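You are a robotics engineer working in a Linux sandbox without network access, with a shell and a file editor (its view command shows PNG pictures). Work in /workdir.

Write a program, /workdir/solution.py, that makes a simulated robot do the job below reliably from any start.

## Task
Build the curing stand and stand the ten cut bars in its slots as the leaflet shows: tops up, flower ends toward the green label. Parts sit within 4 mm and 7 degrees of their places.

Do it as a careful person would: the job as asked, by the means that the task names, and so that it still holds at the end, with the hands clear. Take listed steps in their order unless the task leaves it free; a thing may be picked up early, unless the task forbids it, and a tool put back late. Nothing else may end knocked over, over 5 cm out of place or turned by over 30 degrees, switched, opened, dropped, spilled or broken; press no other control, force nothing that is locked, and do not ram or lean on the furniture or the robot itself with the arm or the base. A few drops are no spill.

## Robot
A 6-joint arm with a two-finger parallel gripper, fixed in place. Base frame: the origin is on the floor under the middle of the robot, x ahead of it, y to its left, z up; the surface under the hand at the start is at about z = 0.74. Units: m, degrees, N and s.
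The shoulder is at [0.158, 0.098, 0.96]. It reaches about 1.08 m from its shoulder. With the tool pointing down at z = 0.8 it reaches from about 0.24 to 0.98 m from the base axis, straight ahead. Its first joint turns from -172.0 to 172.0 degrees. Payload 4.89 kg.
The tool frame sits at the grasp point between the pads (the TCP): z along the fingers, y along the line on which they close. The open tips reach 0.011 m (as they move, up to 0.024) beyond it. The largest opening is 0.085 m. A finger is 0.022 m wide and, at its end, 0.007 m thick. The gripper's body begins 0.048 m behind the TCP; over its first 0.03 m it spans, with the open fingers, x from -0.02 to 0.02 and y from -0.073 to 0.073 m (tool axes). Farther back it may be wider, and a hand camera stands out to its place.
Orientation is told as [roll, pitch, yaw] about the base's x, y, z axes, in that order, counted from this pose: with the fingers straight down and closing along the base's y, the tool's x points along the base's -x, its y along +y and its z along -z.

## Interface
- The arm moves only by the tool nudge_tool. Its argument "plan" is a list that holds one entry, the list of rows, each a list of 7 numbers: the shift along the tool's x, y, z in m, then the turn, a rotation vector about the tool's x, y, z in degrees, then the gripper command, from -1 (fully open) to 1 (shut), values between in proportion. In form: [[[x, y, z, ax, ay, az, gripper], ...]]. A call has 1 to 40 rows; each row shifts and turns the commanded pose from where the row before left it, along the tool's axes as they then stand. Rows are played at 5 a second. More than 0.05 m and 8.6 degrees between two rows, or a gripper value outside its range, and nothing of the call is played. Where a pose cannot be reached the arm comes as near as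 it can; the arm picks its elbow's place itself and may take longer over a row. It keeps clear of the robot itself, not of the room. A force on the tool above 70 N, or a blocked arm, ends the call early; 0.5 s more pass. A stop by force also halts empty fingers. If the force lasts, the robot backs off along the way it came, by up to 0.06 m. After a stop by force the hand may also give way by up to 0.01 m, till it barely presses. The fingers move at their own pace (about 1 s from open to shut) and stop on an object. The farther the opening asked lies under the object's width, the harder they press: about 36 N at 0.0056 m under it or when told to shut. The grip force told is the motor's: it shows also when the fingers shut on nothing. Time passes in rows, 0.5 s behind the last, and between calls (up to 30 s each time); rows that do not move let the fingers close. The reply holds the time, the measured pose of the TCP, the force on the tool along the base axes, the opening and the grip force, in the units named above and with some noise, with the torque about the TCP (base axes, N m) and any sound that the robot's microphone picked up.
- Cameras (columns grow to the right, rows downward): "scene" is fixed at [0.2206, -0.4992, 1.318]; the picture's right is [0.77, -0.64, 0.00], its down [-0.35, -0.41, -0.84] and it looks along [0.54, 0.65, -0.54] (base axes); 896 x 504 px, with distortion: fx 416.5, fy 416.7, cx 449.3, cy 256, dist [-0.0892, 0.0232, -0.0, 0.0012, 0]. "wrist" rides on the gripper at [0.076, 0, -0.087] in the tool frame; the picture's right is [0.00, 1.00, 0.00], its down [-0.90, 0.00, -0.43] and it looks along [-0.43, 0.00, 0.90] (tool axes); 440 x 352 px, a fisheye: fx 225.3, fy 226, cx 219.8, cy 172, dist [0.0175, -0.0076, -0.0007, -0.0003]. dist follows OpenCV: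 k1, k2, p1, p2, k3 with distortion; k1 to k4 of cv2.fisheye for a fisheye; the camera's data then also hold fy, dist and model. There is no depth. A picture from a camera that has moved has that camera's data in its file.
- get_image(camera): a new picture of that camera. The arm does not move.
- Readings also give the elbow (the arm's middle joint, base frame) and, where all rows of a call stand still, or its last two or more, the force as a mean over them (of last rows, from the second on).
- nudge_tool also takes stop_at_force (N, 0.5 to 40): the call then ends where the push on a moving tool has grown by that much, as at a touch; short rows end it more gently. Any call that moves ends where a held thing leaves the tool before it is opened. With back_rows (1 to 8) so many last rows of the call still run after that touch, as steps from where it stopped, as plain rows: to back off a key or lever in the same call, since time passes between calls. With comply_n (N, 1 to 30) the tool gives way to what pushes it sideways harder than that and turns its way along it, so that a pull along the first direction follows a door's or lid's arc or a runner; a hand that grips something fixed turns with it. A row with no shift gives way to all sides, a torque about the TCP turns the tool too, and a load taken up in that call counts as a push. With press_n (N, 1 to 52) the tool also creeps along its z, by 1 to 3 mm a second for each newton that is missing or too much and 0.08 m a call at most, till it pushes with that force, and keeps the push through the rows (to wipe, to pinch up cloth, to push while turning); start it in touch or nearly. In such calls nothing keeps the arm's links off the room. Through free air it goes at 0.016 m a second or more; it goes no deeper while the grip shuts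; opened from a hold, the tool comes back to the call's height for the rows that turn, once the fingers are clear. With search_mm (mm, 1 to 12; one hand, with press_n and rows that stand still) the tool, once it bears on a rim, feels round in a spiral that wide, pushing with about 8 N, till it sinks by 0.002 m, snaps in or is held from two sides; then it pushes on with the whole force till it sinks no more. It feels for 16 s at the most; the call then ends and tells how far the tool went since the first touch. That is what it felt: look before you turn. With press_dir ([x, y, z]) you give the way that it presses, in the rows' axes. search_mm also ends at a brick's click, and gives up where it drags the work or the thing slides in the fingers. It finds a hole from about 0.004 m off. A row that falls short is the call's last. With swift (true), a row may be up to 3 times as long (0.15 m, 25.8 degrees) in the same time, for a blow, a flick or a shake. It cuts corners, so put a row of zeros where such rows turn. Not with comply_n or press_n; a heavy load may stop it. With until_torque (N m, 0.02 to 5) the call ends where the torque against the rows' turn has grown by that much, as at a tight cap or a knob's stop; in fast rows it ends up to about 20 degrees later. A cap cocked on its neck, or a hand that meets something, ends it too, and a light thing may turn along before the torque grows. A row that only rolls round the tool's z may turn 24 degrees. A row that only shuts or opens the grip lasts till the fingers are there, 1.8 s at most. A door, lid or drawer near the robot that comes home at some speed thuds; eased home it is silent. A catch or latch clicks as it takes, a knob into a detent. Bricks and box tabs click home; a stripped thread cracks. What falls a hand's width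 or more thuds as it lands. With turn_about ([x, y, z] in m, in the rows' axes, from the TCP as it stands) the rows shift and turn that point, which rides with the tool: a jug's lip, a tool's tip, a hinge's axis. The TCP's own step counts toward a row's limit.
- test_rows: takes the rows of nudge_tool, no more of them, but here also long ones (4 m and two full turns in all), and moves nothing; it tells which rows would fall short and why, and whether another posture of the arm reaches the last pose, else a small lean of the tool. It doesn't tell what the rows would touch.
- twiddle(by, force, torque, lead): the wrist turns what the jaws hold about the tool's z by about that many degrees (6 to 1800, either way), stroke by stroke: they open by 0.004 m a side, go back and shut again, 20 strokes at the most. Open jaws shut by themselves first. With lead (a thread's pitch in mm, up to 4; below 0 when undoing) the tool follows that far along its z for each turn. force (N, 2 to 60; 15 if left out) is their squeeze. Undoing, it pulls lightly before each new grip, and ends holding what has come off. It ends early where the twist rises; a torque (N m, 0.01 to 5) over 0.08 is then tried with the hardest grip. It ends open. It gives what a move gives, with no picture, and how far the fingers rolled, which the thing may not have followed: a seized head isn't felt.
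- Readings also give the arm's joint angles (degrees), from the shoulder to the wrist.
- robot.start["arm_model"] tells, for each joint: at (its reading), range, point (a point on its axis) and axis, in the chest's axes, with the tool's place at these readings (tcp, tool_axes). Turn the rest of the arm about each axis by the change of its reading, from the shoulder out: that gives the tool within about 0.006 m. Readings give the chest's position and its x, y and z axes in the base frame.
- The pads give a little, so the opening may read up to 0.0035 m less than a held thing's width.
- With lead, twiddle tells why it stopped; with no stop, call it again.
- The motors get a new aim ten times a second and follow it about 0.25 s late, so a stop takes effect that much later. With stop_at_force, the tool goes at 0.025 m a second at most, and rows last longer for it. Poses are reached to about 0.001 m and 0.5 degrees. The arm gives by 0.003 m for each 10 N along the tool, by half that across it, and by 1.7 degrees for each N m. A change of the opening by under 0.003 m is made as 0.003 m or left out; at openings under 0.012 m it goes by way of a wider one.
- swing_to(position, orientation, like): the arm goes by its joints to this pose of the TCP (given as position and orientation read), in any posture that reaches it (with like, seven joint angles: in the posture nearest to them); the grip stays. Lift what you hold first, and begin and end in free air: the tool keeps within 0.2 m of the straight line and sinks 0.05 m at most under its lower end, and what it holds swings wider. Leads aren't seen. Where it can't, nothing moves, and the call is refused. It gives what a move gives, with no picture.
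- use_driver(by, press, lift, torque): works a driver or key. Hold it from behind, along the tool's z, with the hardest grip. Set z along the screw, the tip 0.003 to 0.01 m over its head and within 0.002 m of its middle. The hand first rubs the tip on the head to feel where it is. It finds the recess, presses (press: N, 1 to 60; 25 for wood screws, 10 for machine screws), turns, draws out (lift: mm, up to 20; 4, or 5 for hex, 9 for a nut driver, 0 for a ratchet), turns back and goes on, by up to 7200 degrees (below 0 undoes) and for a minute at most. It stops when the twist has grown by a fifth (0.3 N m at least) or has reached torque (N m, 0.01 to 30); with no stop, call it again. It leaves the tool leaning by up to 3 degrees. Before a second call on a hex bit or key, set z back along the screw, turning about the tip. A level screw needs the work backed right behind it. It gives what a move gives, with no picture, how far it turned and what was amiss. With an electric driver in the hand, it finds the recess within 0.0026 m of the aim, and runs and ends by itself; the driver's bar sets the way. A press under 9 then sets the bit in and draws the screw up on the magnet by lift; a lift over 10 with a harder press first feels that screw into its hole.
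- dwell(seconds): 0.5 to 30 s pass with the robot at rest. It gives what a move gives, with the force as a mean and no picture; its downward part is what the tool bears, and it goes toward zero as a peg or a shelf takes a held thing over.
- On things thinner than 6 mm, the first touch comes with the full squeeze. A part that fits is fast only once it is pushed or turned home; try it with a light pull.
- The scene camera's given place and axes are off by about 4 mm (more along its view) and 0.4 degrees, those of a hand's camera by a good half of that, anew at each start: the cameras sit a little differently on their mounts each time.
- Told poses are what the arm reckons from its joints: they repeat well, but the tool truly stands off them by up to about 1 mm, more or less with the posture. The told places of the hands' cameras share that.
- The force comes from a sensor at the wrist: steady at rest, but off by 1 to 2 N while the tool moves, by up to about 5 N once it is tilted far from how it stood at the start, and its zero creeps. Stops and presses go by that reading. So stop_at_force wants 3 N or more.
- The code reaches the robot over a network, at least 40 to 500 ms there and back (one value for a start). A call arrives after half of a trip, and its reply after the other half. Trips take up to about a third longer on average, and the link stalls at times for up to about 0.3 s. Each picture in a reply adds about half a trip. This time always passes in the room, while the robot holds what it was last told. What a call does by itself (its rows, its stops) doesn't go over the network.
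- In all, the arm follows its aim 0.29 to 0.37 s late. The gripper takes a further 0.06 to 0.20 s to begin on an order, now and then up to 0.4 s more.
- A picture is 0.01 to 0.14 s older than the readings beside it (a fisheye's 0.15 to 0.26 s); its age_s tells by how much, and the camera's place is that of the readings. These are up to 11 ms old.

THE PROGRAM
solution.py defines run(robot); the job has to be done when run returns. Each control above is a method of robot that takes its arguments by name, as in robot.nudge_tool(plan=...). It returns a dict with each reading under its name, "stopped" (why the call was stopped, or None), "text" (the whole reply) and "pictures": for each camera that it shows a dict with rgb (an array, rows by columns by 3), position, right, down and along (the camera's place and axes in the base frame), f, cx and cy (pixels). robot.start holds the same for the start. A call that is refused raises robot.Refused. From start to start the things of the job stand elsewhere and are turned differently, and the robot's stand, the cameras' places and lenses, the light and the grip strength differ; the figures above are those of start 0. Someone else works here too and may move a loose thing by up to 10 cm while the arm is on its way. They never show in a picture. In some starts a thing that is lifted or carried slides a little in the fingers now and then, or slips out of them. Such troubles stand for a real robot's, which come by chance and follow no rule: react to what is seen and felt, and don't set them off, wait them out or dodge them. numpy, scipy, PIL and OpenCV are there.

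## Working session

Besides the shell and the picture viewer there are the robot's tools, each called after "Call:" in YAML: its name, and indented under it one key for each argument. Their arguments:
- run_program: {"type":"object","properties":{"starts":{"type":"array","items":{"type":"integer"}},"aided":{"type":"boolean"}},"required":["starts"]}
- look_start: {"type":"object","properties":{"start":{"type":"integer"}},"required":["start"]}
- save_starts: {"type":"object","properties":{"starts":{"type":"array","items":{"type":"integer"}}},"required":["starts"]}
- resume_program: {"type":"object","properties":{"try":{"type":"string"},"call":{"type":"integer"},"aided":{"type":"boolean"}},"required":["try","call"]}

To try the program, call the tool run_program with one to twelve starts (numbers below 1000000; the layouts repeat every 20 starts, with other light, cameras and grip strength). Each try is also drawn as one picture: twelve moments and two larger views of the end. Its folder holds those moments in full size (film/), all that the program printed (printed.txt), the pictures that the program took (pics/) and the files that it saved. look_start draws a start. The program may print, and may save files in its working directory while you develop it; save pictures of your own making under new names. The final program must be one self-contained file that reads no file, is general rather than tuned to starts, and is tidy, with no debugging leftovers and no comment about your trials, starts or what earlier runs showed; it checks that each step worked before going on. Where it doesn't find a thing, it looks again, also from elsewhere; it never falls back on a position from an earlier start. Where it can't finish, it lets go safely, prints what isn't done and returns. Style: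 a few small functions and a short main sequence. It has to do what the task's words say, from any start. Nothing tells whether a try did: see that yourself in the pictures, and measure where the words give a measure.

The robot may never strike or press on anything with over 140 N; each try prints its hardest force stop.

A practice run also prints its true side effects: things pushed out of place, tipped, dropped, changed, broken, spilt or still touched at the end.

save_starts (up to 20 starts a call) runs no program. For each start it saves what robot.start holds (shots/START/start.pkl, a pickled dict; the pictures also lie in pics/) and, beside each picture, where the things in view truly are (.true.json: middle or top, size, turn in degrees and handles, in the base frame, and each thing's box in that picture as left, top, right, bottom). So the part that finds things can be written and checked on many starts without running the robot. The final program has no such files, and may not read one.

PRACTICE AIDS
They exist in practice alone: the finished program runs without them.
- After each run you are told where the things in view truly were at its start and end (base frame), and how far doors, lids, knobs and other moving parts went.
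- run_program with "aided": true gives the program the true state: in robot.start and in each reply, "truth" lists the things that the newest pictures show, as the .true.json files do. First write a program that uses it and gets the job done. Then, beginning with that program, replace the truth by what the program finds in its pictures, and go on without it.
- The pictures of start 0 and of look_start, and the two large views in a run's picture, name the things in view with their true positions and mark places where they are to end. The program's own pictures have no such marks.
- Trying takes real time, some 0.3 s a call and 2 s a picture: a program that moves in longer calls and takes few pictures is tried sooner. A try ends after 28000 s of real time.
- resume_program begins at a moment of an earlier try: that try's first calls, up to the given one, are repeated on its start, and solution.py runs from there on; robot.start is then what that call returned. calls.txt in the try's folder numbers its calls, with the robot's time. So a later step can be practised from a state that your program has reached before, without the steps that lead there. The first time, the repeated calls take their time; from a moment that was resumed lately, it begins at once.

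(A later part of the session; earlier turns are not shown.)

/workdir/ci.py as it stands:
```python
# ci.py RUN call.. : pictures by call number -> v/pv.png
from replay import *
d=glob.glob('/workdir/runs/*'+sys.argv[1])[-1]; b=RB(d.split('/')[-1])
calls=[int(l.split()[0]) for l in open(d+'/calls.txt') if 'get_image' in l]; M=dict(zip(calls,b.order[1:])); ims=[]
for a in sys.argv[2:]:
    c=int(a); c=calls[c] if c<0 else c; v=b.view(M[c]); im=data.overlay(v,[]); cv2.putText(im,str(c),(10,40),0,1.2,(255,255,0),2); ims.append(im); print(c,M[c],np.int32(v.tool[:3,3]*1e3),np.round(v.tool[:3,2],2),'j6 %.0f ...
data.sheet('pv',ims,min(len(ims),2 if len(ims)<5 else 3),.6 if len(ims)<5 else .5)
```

Call:
run_program:
  starts: [1033,1034,1035,1036,1037,1038,1039,1040,1041,1042]

```text
start 1033: the program did not end by itself; ended at 214 s after 92 calls; force stops 0; side effects: cut bar is still touched; picture: runs/034_start1033/film.png
truly, at the start (base frame, m): curing stand base middle [0.705, 0.015, 0.756], turned -90.0 degrees; upper deck middle [0.542, 0.016, 0.753], turned -86.0 degrees; cut soap bar middle [0.579, 0.416, 0.788], turned -65.0 degrees; cut soap bar middle [0.6, 0.371, 0.788], turned -65.0 degrees; cut soap bar middle [0.622, 0.325, 0.788], turned -65.0 degrees; cut soap bar middle [0.643, 0.28, 0.788], turned -65.0 degrees; cut soap bar middle [0.664, 0.235, 0.788], turned -65.0 degrees; stand post middle [0.703, 0.407, 0.815], turned -65.0 degrees; stand post middle [0.736, 0.335, 0.815], turned -65.0 degrees; cut soap bar middle [0.63, -0.196, 0.788], turned -103.0 degrees; cut soap bar middle [0.619, -0.245, 0.788], turned -103.0 degrees; cut soap bar middle [0.608, -0.294, 0.788], turned -103.0 degrees; cut soap bar middle [0.597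, -0.342, 0.788], turned -103.0 degrees; cut soap bar middle [0.586, -0.391, 0.788], turned -103.0 degrees; stand post middle [0.722, -0.278, 0.815], turned -103.0 degrees; stand post middle [0.705, -0.356, 0.815], turned -103.0 degrees
truly, at the end (base frame, m): curing stand base middle [0.705, 0.015, 0.756], turned -90.0 degrees; upper deck middle [0.542, 0.016, 0.753], turned -86.0 degrees; cut soap bar middle [0.579, 0.416, 0.788], turned -65.0 degrees; cut soap bar middle [0.6, 0.371, 0.788], turned -65.0 degrees; cut soap bar middle [0.622, 0.325, 0.788], turned -65.0 degrees; cut soap bar middle [0.643, 0.28, 0.788], turned -65.0 degrees; cut soap bar middle [0.664, 0.235, 0.788], turned -65.0 degrees; stand post middle [0.703, 0.407, 0.815], turned -65.0 degrees; stand post middle [0.736, 0.335, 0.815], turned -65.0 degrees; cut soap bar middle [0.705, 0.105, 0.796], turned -90.0 degrees; cut soap bar middle [0.705, 0.061, 0.796], turned -90.0 degrees; cut soap bar middle [0.705, 0.015, 0.796], turned -90.0 degrees; cut soap bar middle [0.706, -0.03, 0.796], turned -90.0 degrees; cut soap bar middle [0.707, -0.077, 0.835], turned -90.0 degrees; stand post middle [0.722, -0.278, 0.815], turned -103.0 degrees; stand post middle [0.705, -0.356, 0.815], turned -103.0 degrees

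start 1034: the program ran to its end; ended at 553 s after 253 calls; force stops 0; side effects: none; picture: runs/034_start1034/film.png
truly, at the start (base frame, m): curing stand base middle [0.652, -0.104, 0.756], turned -90.0 degrees; upper deck middle [0.501, -0.096, 0.753], turned -83.0 degrees; cut soap bar middle [0.55, 0.328, 0.788], turned -99.0 degrees; cut soap bar middle [0.542, 0.278, 0.788], turned -99.0 degrees; cut soap bar middle [0.534, 0.229, 0.788], turned -99.0 degrees; cut soap bar middle [0.526, 0.179, 0.788], turned -99.0 degrees; cut soap bar middle [0.518, 0.13, 0.788], turned -99.0 degrees; stand post middle [0.647, 0.251, 0.815], turned -99.0 degrees; stand post middle [0.634, 0.172, 0.815], turned -99.0 degrees; cut soap bar middle [0.547, -0.292, 0.788], turned -91.0 degrees; cut soap bar middle [0.546, -0.342, 0.788], turned -91.0 degrees; cut soap bar middle [0.546, -0.392, 0.788], turned -91.0 degrees; cut soap bar middle [0.545, -0.442, 0.788], turned -91.0 degrees; cut soap bar middle [0.544, -0.492, 0.788], turned -91.0 degrees; stand post middle [0.654, -0.354, 0.815], turned -91.0 degrees; stand post middle [0.653, -0.434, 0.815], turned -91.0 degrees
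truly, at the end (base frame, m): curing stand base middle [0.653, -0.103, 0.756], turned -90.0 degrees; upper deck middle [0.653, -0.103, 0.871], turned -90.0 degrees; cut soap bar middle [0.653, -0.012, 0.908], turned -90.0 degrees; cut soap bar middle [0.652, -0.057, 0.908], turned -89.0 degrees; cut soap bar middle [0.653, -0.102, 0.908], turned -89.0 degrees; cut soap bar middle [0.655, -0.192, 0.908], turned -90.0 degrees; cut soap bar middle [0.653, -0.148, 0.908], turned -90.0 degrees; stand post middle [0.61, 0.025, 0.808], turned -160.0 degrees; stand post middle [0.695, 0.025, 0.808], turned -158.0 degrees; cut soap bar middle [0.654, -0.013, 0.796], turned -90.0 degrees; cut soap bar middle [0.653, -0.058, 0.796], turned -90.0 degrees; cut soap bar middle [0.654, -0.103, 0.796], turned -90.0 degrees; cut soap bar middle [0.652, -0.149, 0.796], turned -90.0 degrees; cut soap bar middle [0.653, -0.193, 0.796], turned -89.0 degrees; stand post middle [0.696, -0.231, 0.808], turned -100.0 degrees; stand post middle [0.612, -0.231, 0.808], turned -98.0 degrees
The stand is built and holds all ten bars.

start 1035: the program ran to its end; ended at 539 s after 252 calls; force stops 0; side effects: none; picture: runs/034_start1035/film.png
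truly, at the start (base frame, m): curing stand base middle [0.746, -0.034, 0.756], turned -95.0 degrees; upper deck middle [0.582, -0.044, 0.753], turned -99.0 degrees; cut soap bar middle [0.673, 0.398, 0.788], turned -114.0 degrees; cut soap bar middle [0.653, 0.353, 0.788], turned -114.0 degrees; cut soap bar middle [0.633, 0.307, 0.788], turned -114.0 degrees; cut soap bar middle [0.612, 0.261, 0.788], turned -114.0 degrees; cut soap bar middle [0.592, 0.216, 0.788], turned -114.0 degrees; stand post middle [0.748, 0.299, 0.815], turned -114.0 degrees; stand post middle [0.715, 0.226, 0.815], turned -114.0 degrees; cut soap bar middle [0.639, -0.248, 0.788], turned -93.0 degrees; cut soap bar middle [0.637, -0.298, 0.788], turned -93.0 degrees; cut soap bar middle [0.635, -0.348, 0.788], turned -93.0 degrees; cut soap bar middle [0.633, -0.398, 0.788], turned -93.0 degrees; cut soap bar middle [0.63, -0.448, 0.788], turned -93.0 degrees; stand post middle [0.745, -0.313, 0.815], turned -93.0 degrees; stand post middle [0.741, -0.393, 0.815], turned -93.0 degrees
truly, at the end (base frame, m): curing stand base middle [0.746, -0.035, 0.756], turned -95.0 degrees; upper deck middle [0.745, -0.036, 0.871], turned -95.0 degrees; cut soap bar middle [0.752, 0.053, 0.908], turned -95.0 degrees; cut soap bar middle [0.749, 0.008, 0.908], turned -95.0 degrees; cut soap bar middle [0.745, -0.037, 0.908], turned -95.0 degrees; cut soap bar middle [0.74, -0.082, 0.908], turned -95.0 degrees; cut soap bar middle [0.737, -0.127, 0.908], turned -95.0 degrees; stand post middle [0.714, 0.095, 0.808], turned -175.0 degrees; stand post middle [0.798, 0.088, 0.808], turned -100.0 degrees; cut soap bar middle [0.752, 0.053, 0.796], turned -95.0 degrees; cut soap bar middle [0.749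, 0.009, 0.796], turned -95.0 degrees; cut soap bar middle [0.744, -0.036, 0.796], turned -95.0 degrees; cut soap bar middle [0.74, -0.081, 0.796], turned -95.0 degrees; cut soap bar middle [0.736, -0.126, 0.796], turned -95.0 degrees; stand post middle [0.777, -0.167, 0.808], turned -109.0 degrees; stand post middle [0.693, -0.16, 0.808], turned -137.0 degrees
The stand is built and holds all ten bars.

start 1036: the program ran to its end; ended at 580 s after 264 calls; force stops 0; side effects: none; picture: runs/034_start1036/film.png
truly, at the start (base frame, m): curing stand base middle [0.788, 0.045, 0.756], turned -92.0 degrees; upper deck middle [0.65, 0.057, 0.753], turned -88.0 degrees; cut soap bar middle [0.727, 0.482, 0.788], turned -95.0 degrees; cut soap bar middle [0.722, 0.432, 0.788], turned -95.0 degrees; cut soap bar middle [0.718, 0.382, 0.788], turned -95.0 degrees; cut soap bar middle [0.713, 0.333, 0.788], turned -95.0 degrees; cut soap bar middle [0.708, 0.283, 0.788], turned -95.0 degrees; stand post middle [0.829, 0.412, 0.815], turned -95.0 degrees; stand post middle [0.822, 0.332, 0.815], turned -95.0 degrees; cut soap bar middle [0.688, -0.152, 0.788], turned -89.0 degrees; cut soap bar middle [0.689, -0.202, 0.788], turned -89.0 degrees; cut soap bar middle [0.69, -0.252, 0.788], turned -89.0 degrees; cut soap bar middle [0.691, -0.302, 0.788], turned -89.0 degrees; cut soap bar middle [0.691, -0.352, 0.788], turned -89.0 degrees; stand post middle [0.797, -0.211, 0.815], turned -89.0 degrees; stand post middle [0.799, -0.291, 0.815], turned -89.0 degrees
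truly, at the end (base frame, m): curing stand base middle [0.788, 0.045, 0.756], turned -92.0 degrees; upper deck middle [0.788, 0.044, 0.871], turned -91.0 degrees; cut soap bar middle [0.79, 0.134, 0.908], turned -91.0 degrees; cut soap bar middle [0.788, 0.088, 0.908], turned -91.0 degrees; cut soap bar middle [0.788, 0.043, 0.908], turned -91.0 degrees; cut soap bar middle [0.787, -0.001, 0.908], turned -91.0 degrees; cut soap bar middle [0.785, -0.047, 0.908], turned -91.0 degrees; stand post middle [0.75, 0.174, 0.808], turned -160.0 degrees; stand post middle [0.834, 0.172, 0.808], turned -74.0 degrees; cut soap bar middle [0.791, 0.134, 0.796], turned -92.0 degrees; cut soap bar middle [0.79, 0.089, 0.796], turned -92.0 degrees; cut soap bar middle [0.787, 0.044, 0.796], turned -91.0 degrees; cut soap bar middle [0.787, -0.001, 0.796], turned -91.0 degrees; cut soap bar middle [0.786, -0.046, 0.796], turned -91.0 degrees; stand post middle [0.827, -0.085, 0.808], turned -114.0 degrees; stand post middle [0.743, -0.082, 0.808], turned -122.0 degrees
The stand is built and holds all ten bars.

start 1037: the program ran to its end; ended at 566 s after 252 calls; force stops 0; side effects: none; picture: runs/034_start1037/film.png
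truly, at the start (base frame, m): curing stand base middle [0.672, 0.022, 0.756], turned -89.0 degrees; upper deck middle [0.529, 0.035, 0.753], turned -89.0 degrees; cut soap bar middle [0.588, 0.427, 0.788], turned -90.0 degrees; cut soap bar middle [0.588, 0.377, 0.788], turned -90.0 degrees; cut soap bar middle [0.588, 0.327, 0.788], turned -90.0 degrees; cut soap bar middle [0.589, 0.277, 0.788], turned -90.0 degrees; cut soap bar middle [0.589, 0.227, 0.788], turned -90.0 degrees; stand post middle [0.697, 0.367, 0.815], turned -90.0 degrees; stand post middle [0.697, 0.287, 0.815], turned -90.0 degrees; cut soap bar middle [0.605, -0.197, 0.788], turned -86.0 degrees; cut soap bar middle [0.608, -0.247, 0.788], turned -86.0 degrees; cut soap bar middle [0.611, -0.297, 0.788], turned -86.0 degrees; cut soap bar middle [0.615, -0.347, 0.788], turned -86.0 degrees; cut soap bar middle [0.618, -0.397, 0.788], turned -86.0 degrees; stand post middle [0.717, -0.25, 0.815], turned -86.0 degrees; stand post middle [0.722, -0.33, 0.815], turned -86.0 degrees
truly, at the end (base frame, m): curing stand base middle [0.672, 0.021, 0.756], turned -89.0 degrees; upper deck middle [0.672, 0.02, 0.871], turned -89.0 degrees; cut soap bar middle [0.67, 0.11, 0.908], turned -89.0 degrees; cut soap bar middle [0.671, 0.065, 0.908], turned -89.0 degrees; cut soap bar middle [0.673, 0.02, 0.908], turned -89.0 degrees; cut soap bar middle [0.675, -0.025, 0.908], turned -89.0 degrees; cut soap bar middle [0.675, -0.07, 0.908], turned -88.0 degrees; stand post middle [0.627, 0.148, 0.808], turned -150.0 degrees; stand post middle [0.711, 0.15, 0.808], turned -55.0 degrees; cut soap bar middle [0.67, 0.111, 0.796], turned -89.0 degrees; cut soap bar middle [0.671, 0.065, 0.796], turned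 -89.0 degrees; cut soap bar middle [0.672, 0.021, 0.796], turned -89.0 degrees; cut soap bar middle [0.672, -0.024, 0.796], turned -88.0 degrees; cut soap bar middle [0.676, -0.069, 0.796], turned -89.0 degrees; stand post middle [0.717, -0.106, 0.808], turned -95.0 degrees; stand post middle [0.633, -0.108, 0.808], turned -106.0 degrees
The stand is built and holds all ten bars.

start 1038: the program ran to its end; ended at 604 s after 287 calls; force stops 0; side effects: none; picture: runs/034_start1038/film.png
truly, at the start (base frame, m): curing stand base middle [0.755, -0.085, 0.756], turned -90.0 degrees; upper deck middle [0.59, -0.085, 0.753], turned -90.0 degrees; cut soap bar middle [0.678, 0.32, 0.788], turned -98.0 degrees; cut soap bar middle [0.671, 0.27, 0.788], turned -98.0 degrees; cut soap bar middle [0.665, 0.221, 0.788], turned -98.0 degrees; cut soap bar middle [0.658, 0.171, 0.788], turned -98.0 degrees; cut soap bar middle [0.651, 0.122, 0.788], turned -98.0 degrees; stand post middle [0.777, 0.246, 0.815], turned -98.0 degrees; stand post middle [0.766, 0.167, 0.815], turned -98.0 degrees; cut soap bar middle [0.675, -0.287, 0.788], turned -100.0 degrees; cut soap bar middle [0.667, -0.336, 0.788], turned -100.0 degrees; cut soap bar middle [0.658, -0.385, 0.788], turned -100.0 degrees; cut soap bar middle [0.65, -0.435, 0.788], turned -100.0 degrees; cut soap bar middle [0.642, -0.484, 0.788], turned -100.0 degrees; stand post middle [0.772, -0.364, 0.815], turned -100.0 degrees; stand post middle [0.758, -0.443, 0.815], turned -100.0 degrees
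truly, at the end (base frame, m): curing stand base middle [0.755, -0.085, 0.756], turned -90.0 degrees; upper deck middle [0.755, -0.084, 0.871], turned -90.0 degrees; cut soap bar middle [0.755, 0.007, 0.908], turned -90.0 degrees; cut soap bar middle [0.755, -0.039, 0.908], turned -90.0 degrees; cut soap bar middle [0.755, -0.084, 0.908], turned -90.0 degrees; cut soap bar middle [0.754, -0.129, 0.908], turned -89.0 degrees; cut soap bar middle [0.755, -0.174, 0.908], turned -90.0 degrees; stand post middle [0.713, 0.043, 0.808], turned -147.0 degrees; stand post middle [0.797, 0.043, 0.808], turned -51.0 degrees; cut soap bar middle [0.756, 0.006, 0.796], turned -90.0 degrees; cut soap bar middle [0.756, -0.041, 0.796], turned -90.0 degrees; cut soap bar middle [0.755, -0.085, 0.796], turned -89.0 degrees; cut soap bar middle [0.755, -0.13, 0.796], turned -90.0 degrees; cut soap bar middle [0.755, -0.175, 0.796], turned -91.0 degrees; stand post middle [0.797, -0.213, 0.808], turned -105.0 degrees; stand post middle [0.713, -0.213, 0.808], turned 172.0 degrees
Looking again: stopped in row 14: the held thing left the tool; the commanded pose is now the measured one
The stand is built and holds all ten bars.

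start 1039: the program ran to its end; ended at 3989 s after 1315 calls; force stops 0; side effects: none; picture: runs/034_start1039/film.png
truly, at the start (base frame, m): curing stand base middle [0.723, -0.054, 0.756], turned -90.0 degrees; upper deck middle [0.567, -0.026, 0.753], turned -95.0 degrees; cut soap bar middle [0.636, 0.381, 0.788], turned -82.0 degrees; cut soap bar middle [0.643, 0.332, 0.788], turned -82.0 degrees; cut soap bar middle [0.65, 0.282, 0.788], turned -82.0 degrees; cut soap bar middle [0.656, 0.232, 0.788], turned -82.0 degrees; cut soap bar middle [0.663, 0.183, 0.788], turned -82.0 degrees; stand post middle [0.752, 0.336, 0.815], turned -82.0 degrees; stand post middle [0.762, 0.257, 0.815], turned -82.0 degrees; cut soap bar middle [0.652, -0.244, 0.788], turned -91.0 degrees; cut soap bar middle [0.651, -0.294, 0.788], turned -91.0 degrees; cut soap bar middle [0.65, -0.344, 0.788], turned -91.0 degrees; cut soap bar middle [0.649, -0.394, 0.788], turned -91.0 degrees; cut soap bar middle [0.648, -0.444, 0.788], turned -91.0 degrees; stand post middle [0.759, -0.306, 0.815], turned -91.0 degrees; stand post middle [0.757, -0.386, 0.815], turned -91.0 degrees
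truly, at the end (base frame, m): curing stand base middle [0.789, -0.007, 0.756], turned -90.0 degrees; upper deck middle [0.97, 0.017, 0.805], turned -180.0 degrees; cut soap bar middle [0.636, 0.381, 0.788], turned -82.0 degrees; cut soap bar middle [0.695, 0.197, 0.761], turned -180.0 degrees; cut soap bar middle [0.59, -0.01, 0.778], turned -90.0 degrees; cut soap bar middle [0.53, 0.23, 0.778], turned 90.0 degrees; cut soap bar middle [0.486, -0.013, 0.752], turned 179.0 degrees; stand post middle [0.747, 0.121, 0.808], turned 90.0 degrees; stand post middle [0.831, 0.121, 0.808], turned -57.0 degrees; cut soap bar middle [0.788, 0.083, 0.796], turned -90.0 degrees; cut soap bar middle [0.788, 0.038, 0.796], turned -90.0 degrees; cut soap bar middle [0.862, 0.007, 0.806], turned -91.0 degrees; cut soap bar middle [0.788, -0.052, 0.796], turned -90.0 degrees; cut soap bar middle [0.788, -0.096, 0.796], turned -90.0 degrees; stand post middle [0.83, -0.135, 0.808], turned -102.0 degrees; stand post middle [0.746, -0.135, 0.808], turned -107.0 degrees
Looking again: stopped in row 18: the held thing left the tool; the commanded pose is now the measured one
Looking again: the post does not go down
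Looking again: the stand's base is not in sight
Looking again: the stand's base is not in sight
Looking again: the stand's base is not in sight
Looking again: the fingers did not close on the deck
Looking again: the arm fell short of its goal
Looking again: stopped in row 25: the held thing left the tool; the commanded pose is now the measured one
Looking again: the bar is not where it was
Looking again: the fingers met something on the way to the bar
Looking again: the deck is not where it was
Looking again: the fingers met something on the way to the bar
Looking again: the base is not where it was
Looking again: the bar is not where it was
Looking again: the arm fell short of its goal
Not done: lower bars (1 missing), posts (1 missing), upper deck (1 missing), upper bars (5 missing)

start 1040: the program ran to its end; ended at 1077 s after 468 calls; force stops 0; side effects: none; picture: runs/034_start1040/film.png
truly, at the start (base frame, m): curing stand base middle [0.815, -0.024, 0.756], turned -101.0 degrees; upper deck middle [0.628, -0.041, 0.753], turned -85.0 degrees; cut soap bar middle [0.689, 0.379, 0.788], turned -88.0 degrees; cut soap bar middle [0.691, 0.329, 0.788], turned -88.0 degrees; cut soap bar middle [0.693, 0.279, 0.788], turned -88.0 degrees; cut soap bar middle [0.694, 0.229, 0.788], turned -88.0 degrees; cut soap bar middle [0.696, 0.179, 0.788], turned -88.0 degrees; stand post middle [0.799, 0.323, 0.815], turned -88.0 degrees; stand post middle [0.802, 0.243, 0.815], turned -88.0 degrees; cut soap bar middle [0.687, -0.245, 0.788], turned -90.0 degrees; cut soap bar middle [0.687, -0.295, 0.788], turned -90.0 degrees; cut soap bar middle [0.687, -0.345, 0.788], turned -90.0 degrees; cut soap bar middle [0.687, -0.395, 0.788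], turned -90.0 degrees; cut soap bar middle [0.687, -0.445, 0.788], turned -90.0 degrees; stand post middle [0.795, -0.305, 0.815], turned -90.0 degrees; stand post middle [0.795, -0.385, 0.815], turned -90.0 degrees
truly, at the end (base frame, m): curing stand base middle [0.815, -0.023, 0.756], turned -101.0 degrees; upper deck middle [0.815, -0.023, 0.871], turned -101.0 degrees; cut soap bar middle [0.832, 0.066, 0.908], turned -101.0 degrees; cut soap bar middle [0.823, 0.022, 0.908], turned -101.0 degrees; cut soap bar middle [0.806, -0.066, 0.908], turned -101.0 degrees; cut soap bar middle [0.797, -0.11, 0.908], turned -101.0 degrees; cut soap bar middle [0.797, -0.111, 0.796], turned -101.0 degrees; stand post middle [0.799, 0.111, 0.808], turned -159.0 degrees; stand post middle [0.881, 0.094, 0.808], turned -61.0 degrees; cut soap bar middle [0.832, 0.066, 0.796], turned -101.0 degrees; cut soap bar middle [0.824, 0.021, 0.796], turned -101.0 degrees; cut soap bar middle [0.815, -0.023, 0.796], turned -101.0 degrees; cut soap bar middle [0.806, -0.067, 0.796], turned -101.0 degrees; cut soap bar middle [0.815, -0.022, 0.908], turned -101.0 degrees; stand post middle [0.831, -0.157, 0.808], turned -110.0 degrees; stand post middle [0.748, -0.14, 0.808], turned -130.0 degrees
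Looking again: stopped in row 27: the held thing left the tool; the commanded pose is now the measured one
Looking again: the hand is empty
Looking again: the hand is empty
Looking again: the hand is empty
Looking again: the hand is empty
Looking again: stopped in row 9: the held thing left the tool; the commanded pose is now the measured one
The stand is built and holds all ten bars.

start 1041: the program ran to its end; ended at 545 s after 254 calls; force stops 0; side effects: none; picture: runs/034_start1041/film.png
truly, at the start (base frame, m): curing stand base middle [0.684, -0.043, 0.756], turned -91.0 degrees; upper deck middle [0.536, -0.037, 0.753], turned -91.0 degrees; cut soap bar middle [0.592, 0.375, 0.788], turned -97.0 degrees; cut soap bar middle [0.586, 0.325, 0.788], turned -97.0 degrees; cut soap bar middle [0.58, 0.276, 0.788], turned -97.0 degrees; cut soap bar middle [0.574, 0.226, 0.788], turned -97.0 degrees; cut soap bar middle [0.567, 0.177, 0.788], turned -97.0 degrees; stand post middle [0.692, 0.302, 0.815], turned -97.0 degrees; stand post middle [0.682, 0.223, 0.815], turned -97.0 degrees; cut soap bar middle [0.604, -0.242, 0.788], turned -97.0 degrees; cut soap bar middle [0.598, -0.292, 0.788], turned -97.0 degrees; cut soap bar middle [0.593, -0.341, 0.788], turned -97.0 degrees; cut soap bar middle [0.587, -0.391, 0.788], turned -97.0 degrees; cut soap bar middle [0.581, -0.441, 0.788], turned -97.0 degrees; stand post middle [0.705, -0.314, 0.815], turned -97.0 degrees; stand post middle [0.696, -0.393, 0.815], turned -97.0 degrees
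truly, at the end (base frame, m): curing stand base middle [0.685, -0.043, 0.756], turned -91.0 degrees; upper deck middle [0.685, -0.042, 0.871], turned -91.0 degrees; cut soap bar middle [0.686, 0.048, 0.908], turned -91.0 degrees; cut soap bar middle [0.686, 0.004, 0.908], turned -91.0 degrees; cut soap bar middle [0.686, -0.042, 0.908], turned -90.0 degrees; cut soap bar middle [0.685, -0.086, 0.908], turned -91.0 degrees; cut soap bar middle [0.683, -0.132, 0.908], turned -91.0 degrees; stand post middle [0.644, 0.086, 0.808], turned -157.0 degrees; stand post middle [0.728, 0.085, 0.808], turned -56.0 degrees; cut soap bar middle [0.685, 0.048, 0.796], turned -91.0 degrees; cut soap bar middle [0.685, 0.002, 0.796], turned -91.0 degrees; cut soap bar middle [0.685, -0.042, 0.796], turned -90.0 degrees; cut soap bar middle [0.685, -0.088, 0.796], turned -91.0 degrees; cut soap bar middle [0.684, -0.132, 0.796], turned -90.0 degrees; stand post middle [0.726, -0.171, 0.808], turned -109.0 degrees; stand post middle [0.642, -0.17, 0.808], turned -116.0 degrees
The stand is built and holds all ten bars.

start 1042: the program ran to its end; ended at 620 s after 253 calls; force stops 0; side effects: none; picture: runs/034_start1042/film.png
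truly, at the start (base frame, m): curing stand base middle [0.669, 0.067, 0.756], turned -91.0 degrees; upper deck middle [0.519, 0.058, 0.753], turned -85.0 degrees; cut soap bar middle [0.616, 0.474, 0.788], turned -89.0 degrees; cut soap bar middle [0.616, 0.424, 0.788], turned -89.0 degrees; cut soap bar middle [0.617, 0.374, 0.788], turned -89.0 degrees; cut soap bar middle [0.617, 0.324, 0.788], turned -89.0 degrees; cut soap bar middle [0.618, 0.274, 0.788], turned -89.0 degrees; stand post middle [0.725, 0.415, 0.815], turned -89.0 degrees; stand post middle [0.725, 0.335, 0.815], turned -89.0 degrees; cut soap bar middle [0.589, -0.139, 0.788], turned -90.0 degrees; cut soap bar middle [0.589, -0.189, 0.788], turned -90.0 degrees; cut soap bar middle [0.59, -0.239, 0.788], turned -90.0 degrees; cut soap bar middle [0.59, -0.289, 0.788], turned -90.0 degrees; cut soap bar middle [0.59, -0.339, 0.788], turned -90.0 degrees; stand post middle [0.698, -0.199, 0.815], turned -90.0 degrees; stand post middle [0.698, -0.279, 0.815], turned -90.0 degrees
truly, at the end (base frame, m): curing stand base middle [0.669, 0.068, 0.756], turned -91.0 degrees; upper deck middle [0.669, 0.068, 0.871], turned -91.0 degrees; cut soap bar middle [0.669, 0.158, 0.908], turned -91.0 degrees; cut soap bar middle [0.669, 0.113, 0.908], turned -90.0 degrees; cut soap bar middle [0.668, 0.068, 0.908], turned -90.0 degrees; cut soap bar middle [0.669, 0.023, 0.908], turned -90.0 degrees; cut soap bar middle [0.668, -0.022, 0.908], turned -90.0 degrees; stand post middle [0.629, 0.197, 0.808], turned -150.0 degrees; stand post middle [0.713, 0.195, 0.808], turned -66.0 degrees; cut soap bar middle [0.67, 0.158, 0.796], turned -91.0 degrees; cut soap bar middle [0.669, 0.112, 0.796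], turned -91.0 degrees; cut soap bar middle [0.668, 0.068, 0.796], turned -91.0 degrees; cut soap bar middle [0.668, 0.023, 0.796], turned -91.0 degrees; cut soap bar middle [0.667, -0.022, 0.796], turned -91.0 degrees; stand post middle [0.709, -0.061, 0.808], turned -100.0 degrees; stand post middle [0.625, -0.059, 0.808], turned -120.0 degrees
The stand is built and holds all ten bars.
```

```bash
cd /workdir && ls -la runs/034_start1033 && cat runs/034_start1033/printed.txt | tail -20; tail -6 runs/034_start1033/calls.txt | cut -c1-250; ls -la --time-style=full-iso runs/034_start1033/pics | tail -4; ls -ld --time-style=full-iso runs/034_*; free -g; df -h /workdir | tail -1; cmp solution.py final_v4.py && echo same
```

```text
total 1608
drwxr-xr-x   4 agent agent    4096 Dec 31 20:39 .
drwxr-xr-x 113 agent agent    4096 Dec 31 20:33 ..
-rw-r--r--   1 agent agent    1937 Jan  1  1970 calls.txt
drwxr-xr-x   2 agent agent    4096 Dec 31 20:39 film
-rw-r--r--   1 agent agent 1553350 Jan  1  1970 film.png
drwxr-xr-x   2 agent agent    4096 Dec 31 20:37 pics
-rw-r--r--   1 agent agent       0 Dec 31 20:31 printed.txt
-rw-r--r--   1 agent agent   65951 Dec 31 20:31 solution.py
87 202.6 s get_image
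88 206.3 s nudge_tool
89 207.9 s nudge_tool
90 208.1 s get_image
91 213.5 s nudge_tool
92 213.7 s get_image
-rw-r--r-- 1 agent agent    278 1970-01-01 00:00:00.000000000 +0000 113_wrist.json
-rw-r--r-- 1 agent agent 226397 1970-01-01 00:00:00.000000000 +0000 113_wrist.png
-rw-r--r-- 1 agent agent    275 1970-01-01 00:00:00.000000000 +0000 116_wrist.json
-rw-r--r-- 1 agent agent 246288 1970-01-01 00:00:00.000000000 +0000 116_wrist.png
drwxr-xr-x 4 agent agent 4096 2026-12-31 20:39:03.468863695 +0000 runs/034_start1033
drwxr-xr-x 4 agent agent 4096 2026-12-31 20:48:45.804891535 +0000 runs/034_start1034
drwxr-xr-x 4 agent agent 4096 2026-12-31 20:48:33.956890968 +0000 runs/034_start1035
drwxr-xr-x 4 agent agent 4096 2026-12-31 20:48:40.332891273 +0000 runs/034_start1036
drwxr-xr-x 4 agent agent 4096 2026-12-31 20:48:00.956889391 +0000 runs/034_start1037
drwxr-xr-x 4 agent agent 4096 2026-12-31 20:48:21.984890396 +0000 runs/034_start1038
drwxr-xr-x 4 agent agent 4096 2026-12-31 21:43:55.341049751 +0000 runs/034_start1039
drwxr-xr-x 4 agent agent 4096 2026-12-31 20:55:29.588910838 +0000 runs/034_start1040
drwxr-xr-x 4 agent agent 4096 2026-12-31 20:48:39.540891235 +0000 runs/034_start1041
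drwxr-xr-x 4 agent agent 4096 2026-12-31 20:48:53.868891920 +0000 runs/034_start1042
               total        used        free      shared  buff/cache   available
Mem:               3           0           3           0           0           3
Swap:              0           0           0
/dev/vda        252G  6.1G   76G   8% /
same
```

View /workdir/runs/034_start1039/film.png

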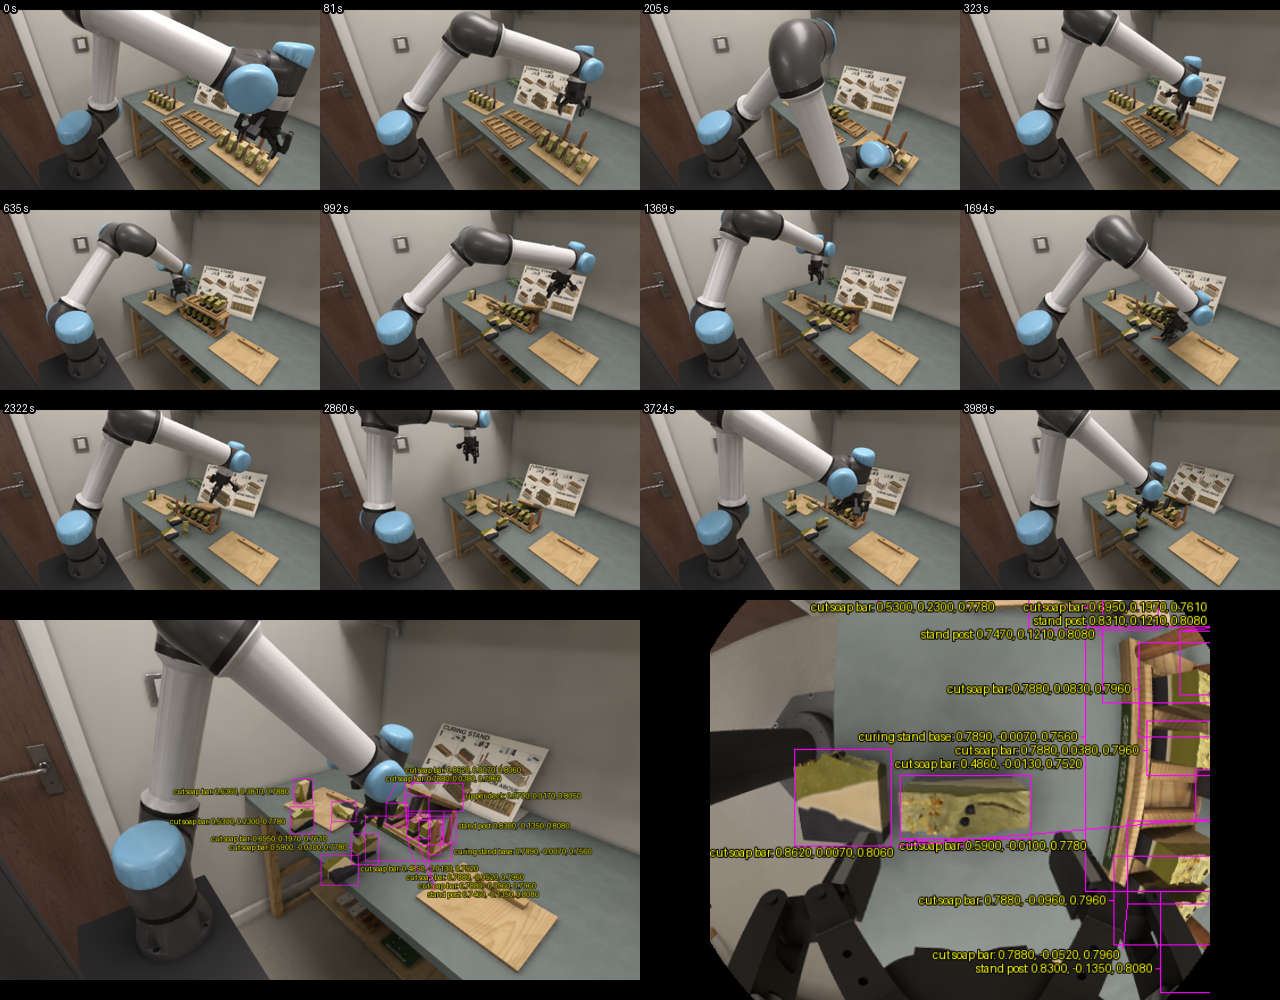

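```bash
cd /workdir && cat replay.py seq.sh rv.py; ls runs/034_start1039; head -5 runs/034_start1039/calls.txt | cut -c1-300
```

```text
# offline replay of the vision on the saved pictures of any run
import sys,glob,json,pickle,time; sys.path.insert(0,'/workdir')
from core import *
import core,data
CAM=frame((.076,0,-.087),np.array([[0,1,0],[-.9026,0,-.4305],[-.4305,0,.9026]]).T)
def pics(run):
    d=glob.glob('/workdir/runs/'+run+'*')[0]; P={}
    for f in sorted(glob.glob(d+'/pics/*wrist.png')):
        p=json.load(open(f[:-3]+'json')); p['file']=f; P[int(f.split('/')[-1].split('_')[0])]=p
    return P
class RB(Bench):
    def __init__(s,run):
        s.P=pics(run); s.order=sorted(s.P); s.at=1
        class R: start=dict(position=[.6,0,1.05],orientation=[0,0,0],grip_width=.085,pictures=dict(wrist=s.pic(0)))
        Bench.__init__(s,R)
    def pic(s,n):
        p=s.P[n]; p['rgb']=cv2.imread(p['file'])[...,::-1].copy(); return p
    def view(s,n,w=WIDEST):
        p=s.pic(n); told=frame(p['position'],np.array([p[a] for a in ('right','down','along')]).T)
        v=View(s.lens,p,told@inverse(CAM),w); v.n=n; v.tool=told@inverse(CAM); return v
    def seek(s,n): s.at=s.order.index(n)
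    def take(s,k): s.at+=k; s.last=[s.view(n) for n in s.order[s.at-k:s.at]]; return s.last
    def overview(s,*a): return s.take(6)
    def orbit(s,*a): return s.take(4)
    def show(s,views,name='rv'):
        ims=[data.overlay(v,s.known()) for v in views]
        for i,v in zip(ims,views): cv2.putText(i,str(v.n),(10,40),0,1.2,(255,255,0),2)
        data.sheet(name,ims,min(len(ims),2 if len(ims)<5 else 3),1 if len(ims)==1 else .75 if len(ims)<5 else .55)
def truth(layout,name):
    for k in range(layout%20,80,20):
        for c in ('scene','wrist'):
            for t in json.load(open(f'/workdir/shots/{k}/pics/000_{c}.true.json'))['things']:
                if name in t['name']: return t
def st(t): return t.kind.name+(' ?' if t.pose is None else '(%.0f %.0f %.0f; %.0f %.0f %.0f)'%(*t.pose[:3,3]*1e3,*Rotation.from_matrix(t.pose[:3,:3]).as_rotvec(degrees=True)))
def loaded(r):
    b=RB(r); P,b.lens.mount,b.lens.tint,W,b.spots,b.at=pickle.load(open(f'/tmp/fl_{r}.pkl','rb'))
    for t,p in zip(b.things,P): t.pose=p
    b.walls=[Thing(WALL,w) for w in W]; return b
#!/bin/bash
for r in "$@"; do echo $r; awk '{printf "%s", ($4=="get_image")? " "$1"i" : "."}' /workdir/runs/*_start$r/calls.txt | sed 's/^.* 36i//'; echo; done
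import sys,pickle,glob; sys.path.insert(0,'/workdir')
from core import *
import data
KINDS=[BASE, DECK, LEAFLET] + [BOARD] * 2 + [POST] * 4 + [BAR] * 10
def loadrun(d):
    d=glob.glob('/workdir/runs/'+d+'*')[0] if not d.startswith('/') else d
    S=pickle.load(open(d+'/views.pkl','rb')); L=Lens(S[0]['pic']); L.mount=S[-1]['mount']; L.tint=S[-1]['tint']
    return {s['n']:s for s in S},L
def mk(s,L):
    v=View(L,s['pic'],s['hand'],min(s['width'],WIDEST)); return v,[Thing(k,p) for k,p in zip(KINDS,s['poses'])]
def tr(s,name,p):
    T=[u for u in s['truth'] if name in u['name']]
    return min(T,key=lambda u:np.linalg.norm(np.subtract(u['centre'],p))) if T else None
if __name__=='__main__':
    S,L=loadrun(sys.argv[1]); ims=[]
    for a in sys.argv[2:]:
        n=min(S,key=lambda k:abs(k-int(a.rstrip('r')))); v,T=mk(S[n],L); im=data.overlay(v,[] if a.endswith('r') else T); cv2.putText(im,str(n),(10,40),0,1.2,(255,255,0),2); ims.append(im)
    data.sheet('rv',ims,min(len(ims),2 if len(ims)<5 else 3),1 if len(ims)==1 else .75 if len(ims)<5 else .55)
calls.txt
film
film.png
pics
printed.txt
solution.py
1 2.3 s nudge_tool
2 2.7 s get_image
3 6.3 s nudge_tool
4 6.8 s get_image
5 10.3 s nudge_tool
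```

```bash
cd /workdir && ./py ci.py 034_start1039 279 283 285 288 291 293 298 321 325; sed -n 286,322p runs/034_start1039/calls.txt | awk '{printf "%s@%s%s ", $1,$2,($4=="get_image")?"i":""}'
```

```text
279 321 [ 754    3 1040] [-0.09 -0.18 -0.98] j6 110
283 325 [ 686 -108 1040] [ 0.12  0.17 -0.98] j6 -80
285 327 [ 771 -103 1040] [-0.15  0.15 -0.98] j6 -155
288 331 [691 102 911] [ 0.01 -0.78 -0.63] j6 -74
291 334 [689 102 851] [ 0.01 -0.78 -0.63] j6 -74
293 336 [546  68 806] [ 0.71 -0.   -0.71] j6 -9
298 341 [688 101 891] [ 0.01 -0.78 -0.63] j6 -74
321 365 [ 704  180 1045] [-0.04 -0.2  -0.98] j6 111
325 370 [ 665   55 1045] [ 0.08  0.19 -0.98] j6 -80
286@740.0 287@743.5 288@744.0i 289@748.1 290@750.0 291@750.5i 292@758.5 293@758.9i 294@761.6 295@763.6 296@765.1 297@772.3 298@772.7i 299@775.5 300@777.0 301@778.5 302@780.2 303@781.8 304@783.4 305@785.1 306@787.8 307@789.3 308@791.2 309@793.9 310@795.5 311@797.6 312@800.2 313@801.7 314@803.6 315@806.4 316@807.9 317@809.6 318@811.9 319@820.3 320@822.3 321@822.8i 322@826.7 
```

View /workdir/v/pv.png

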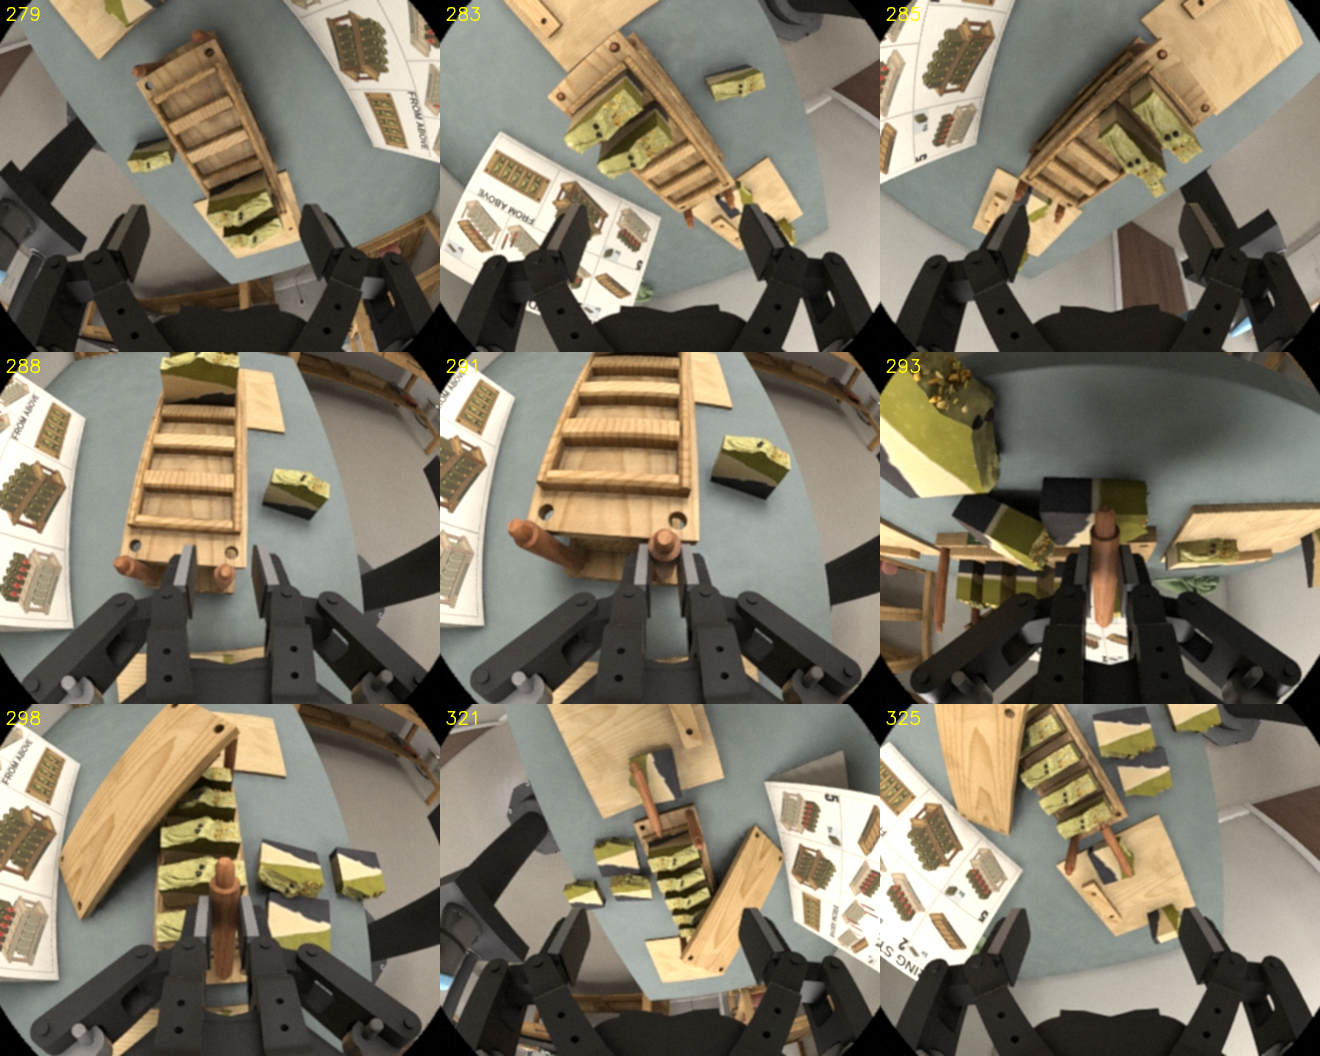

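```bash
cd /workdir && ./seq.sh 1039 | cut -c1-700; ./py ci.py 034_start1039 210 213 215 222 225 231 233 239 243
```

```text
1039
.. 39i.. 42i. 44i...... 51i.. 54i. 56i...... 63i.. 66i. 68i...... 75i.. 78i. 80i...... 87i.. 90i. 92i...... 99i. 101i. 103i. 105i.. 108i.. 111i. 113i...... 120i.. 123i. 125i...... 132i.. 135i. 137i...... 144i.. 147i. 149i...... 156i. 158i. 160i. 162i.. 165i.. 168i. 170i...... 177i. 179i. 181i. 183i.. 186i.. 189i. 191i...... 198i.. 201i. 203i...... 210i.. 213i. 215i...... 222i.. 225i..... 231i. 233i. 235i. 237i. 239i. 241i. 243i. 245i. 247i.. 250i. 252i..... 258i. 260i. 262i. 264i.. 267i.. 270i. 272i...... 279i. 281i. 283i. 285i.. 288i.. 291i. 293i.... 298i...................... 321i. 323i. 325i. 327i. 329i. 331i. 333i. 335i. 337i. 339i. 341i. 343i. 345i. 347i. 349i. 351i. 353i. 355i.. 358i. 
210 247 [622 278 857] [ 0.81  0.1  -0.58] j6 6
213 250 [621 278 795] [ 0.81  0.1  -0.58] j6 6
215 252 [731 -54 976] [-0.57  0.   -0.82] j6 -11
222 260 [623 329 877] [ 0.76  0.09 -0.64] j6 11
225 263 [623 328 818] [ 0.76  0.08 -0.64] j6 11
231 269 [ 736  146 1058] [-0.06 -0.2  -0.98] j6 111
233 271 [ 654   99 1057] [ 0.2  -0.05 -0.98] j6 13
239 278 [ 754    4 1057] [-0.09 -0.19 -0.98] j6 110
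243 282 [ 686 -107 1057] [ 0.12  0.17 -0.98] j6 -80
```

View /workdir/v/pv.png

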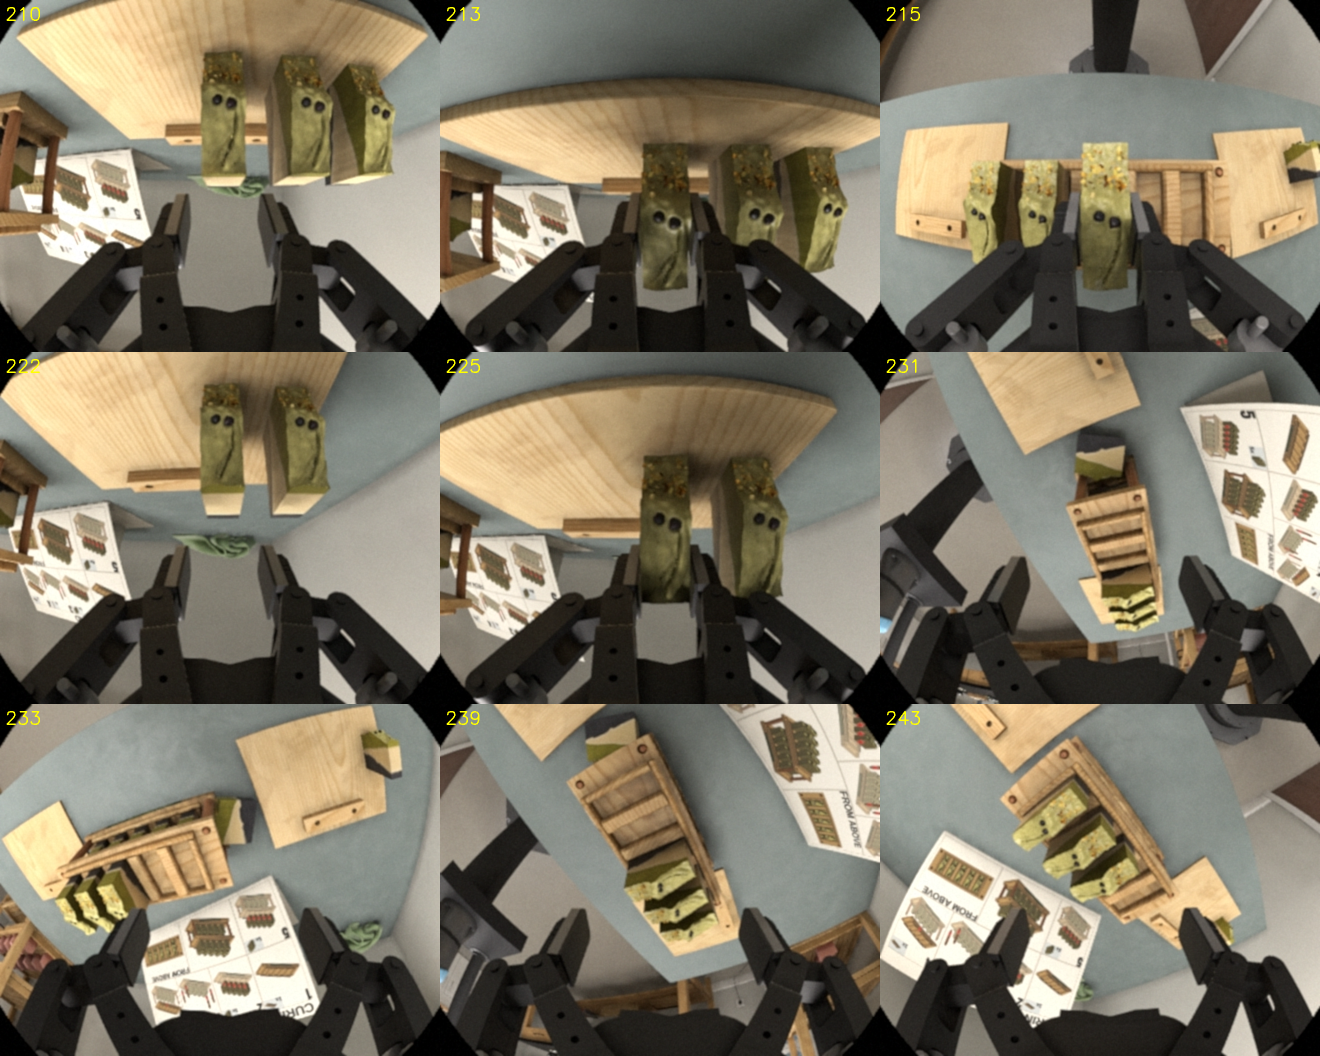

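```bash
cd /workdir && ./py ci.py 034_start1039 247 250 252 258 260 264 267 270 272
```

```text
247 287 [726 126 829] [-0.14 -0.59 -0.8 ] j6 -53
250 290 [731 125 769] [-0.14 -0.59 -0.8 ] j6 -53
252 292 [718 196 810] [-0.34  0.   -0.94] j6 4
258 298 [ 754    4 1058] [-0.09 -0.19 -0.98] j6 110
260 300 [ 666  -26 1058] [ 0.19 -0.09 -0.98] j6 12
264 305 [ 770 -102 1059] [-0.14  0.15 -0.98] j6 -155
267 308 [725 -46 988] [-0.   -0.1  -0.99] j6 -14
270 311 [725 -52 927] [-0.   -0.11 -0.99] j6 -14
272 313 [591 -49 848] [ 0. -0. -1.] j6 -5
```

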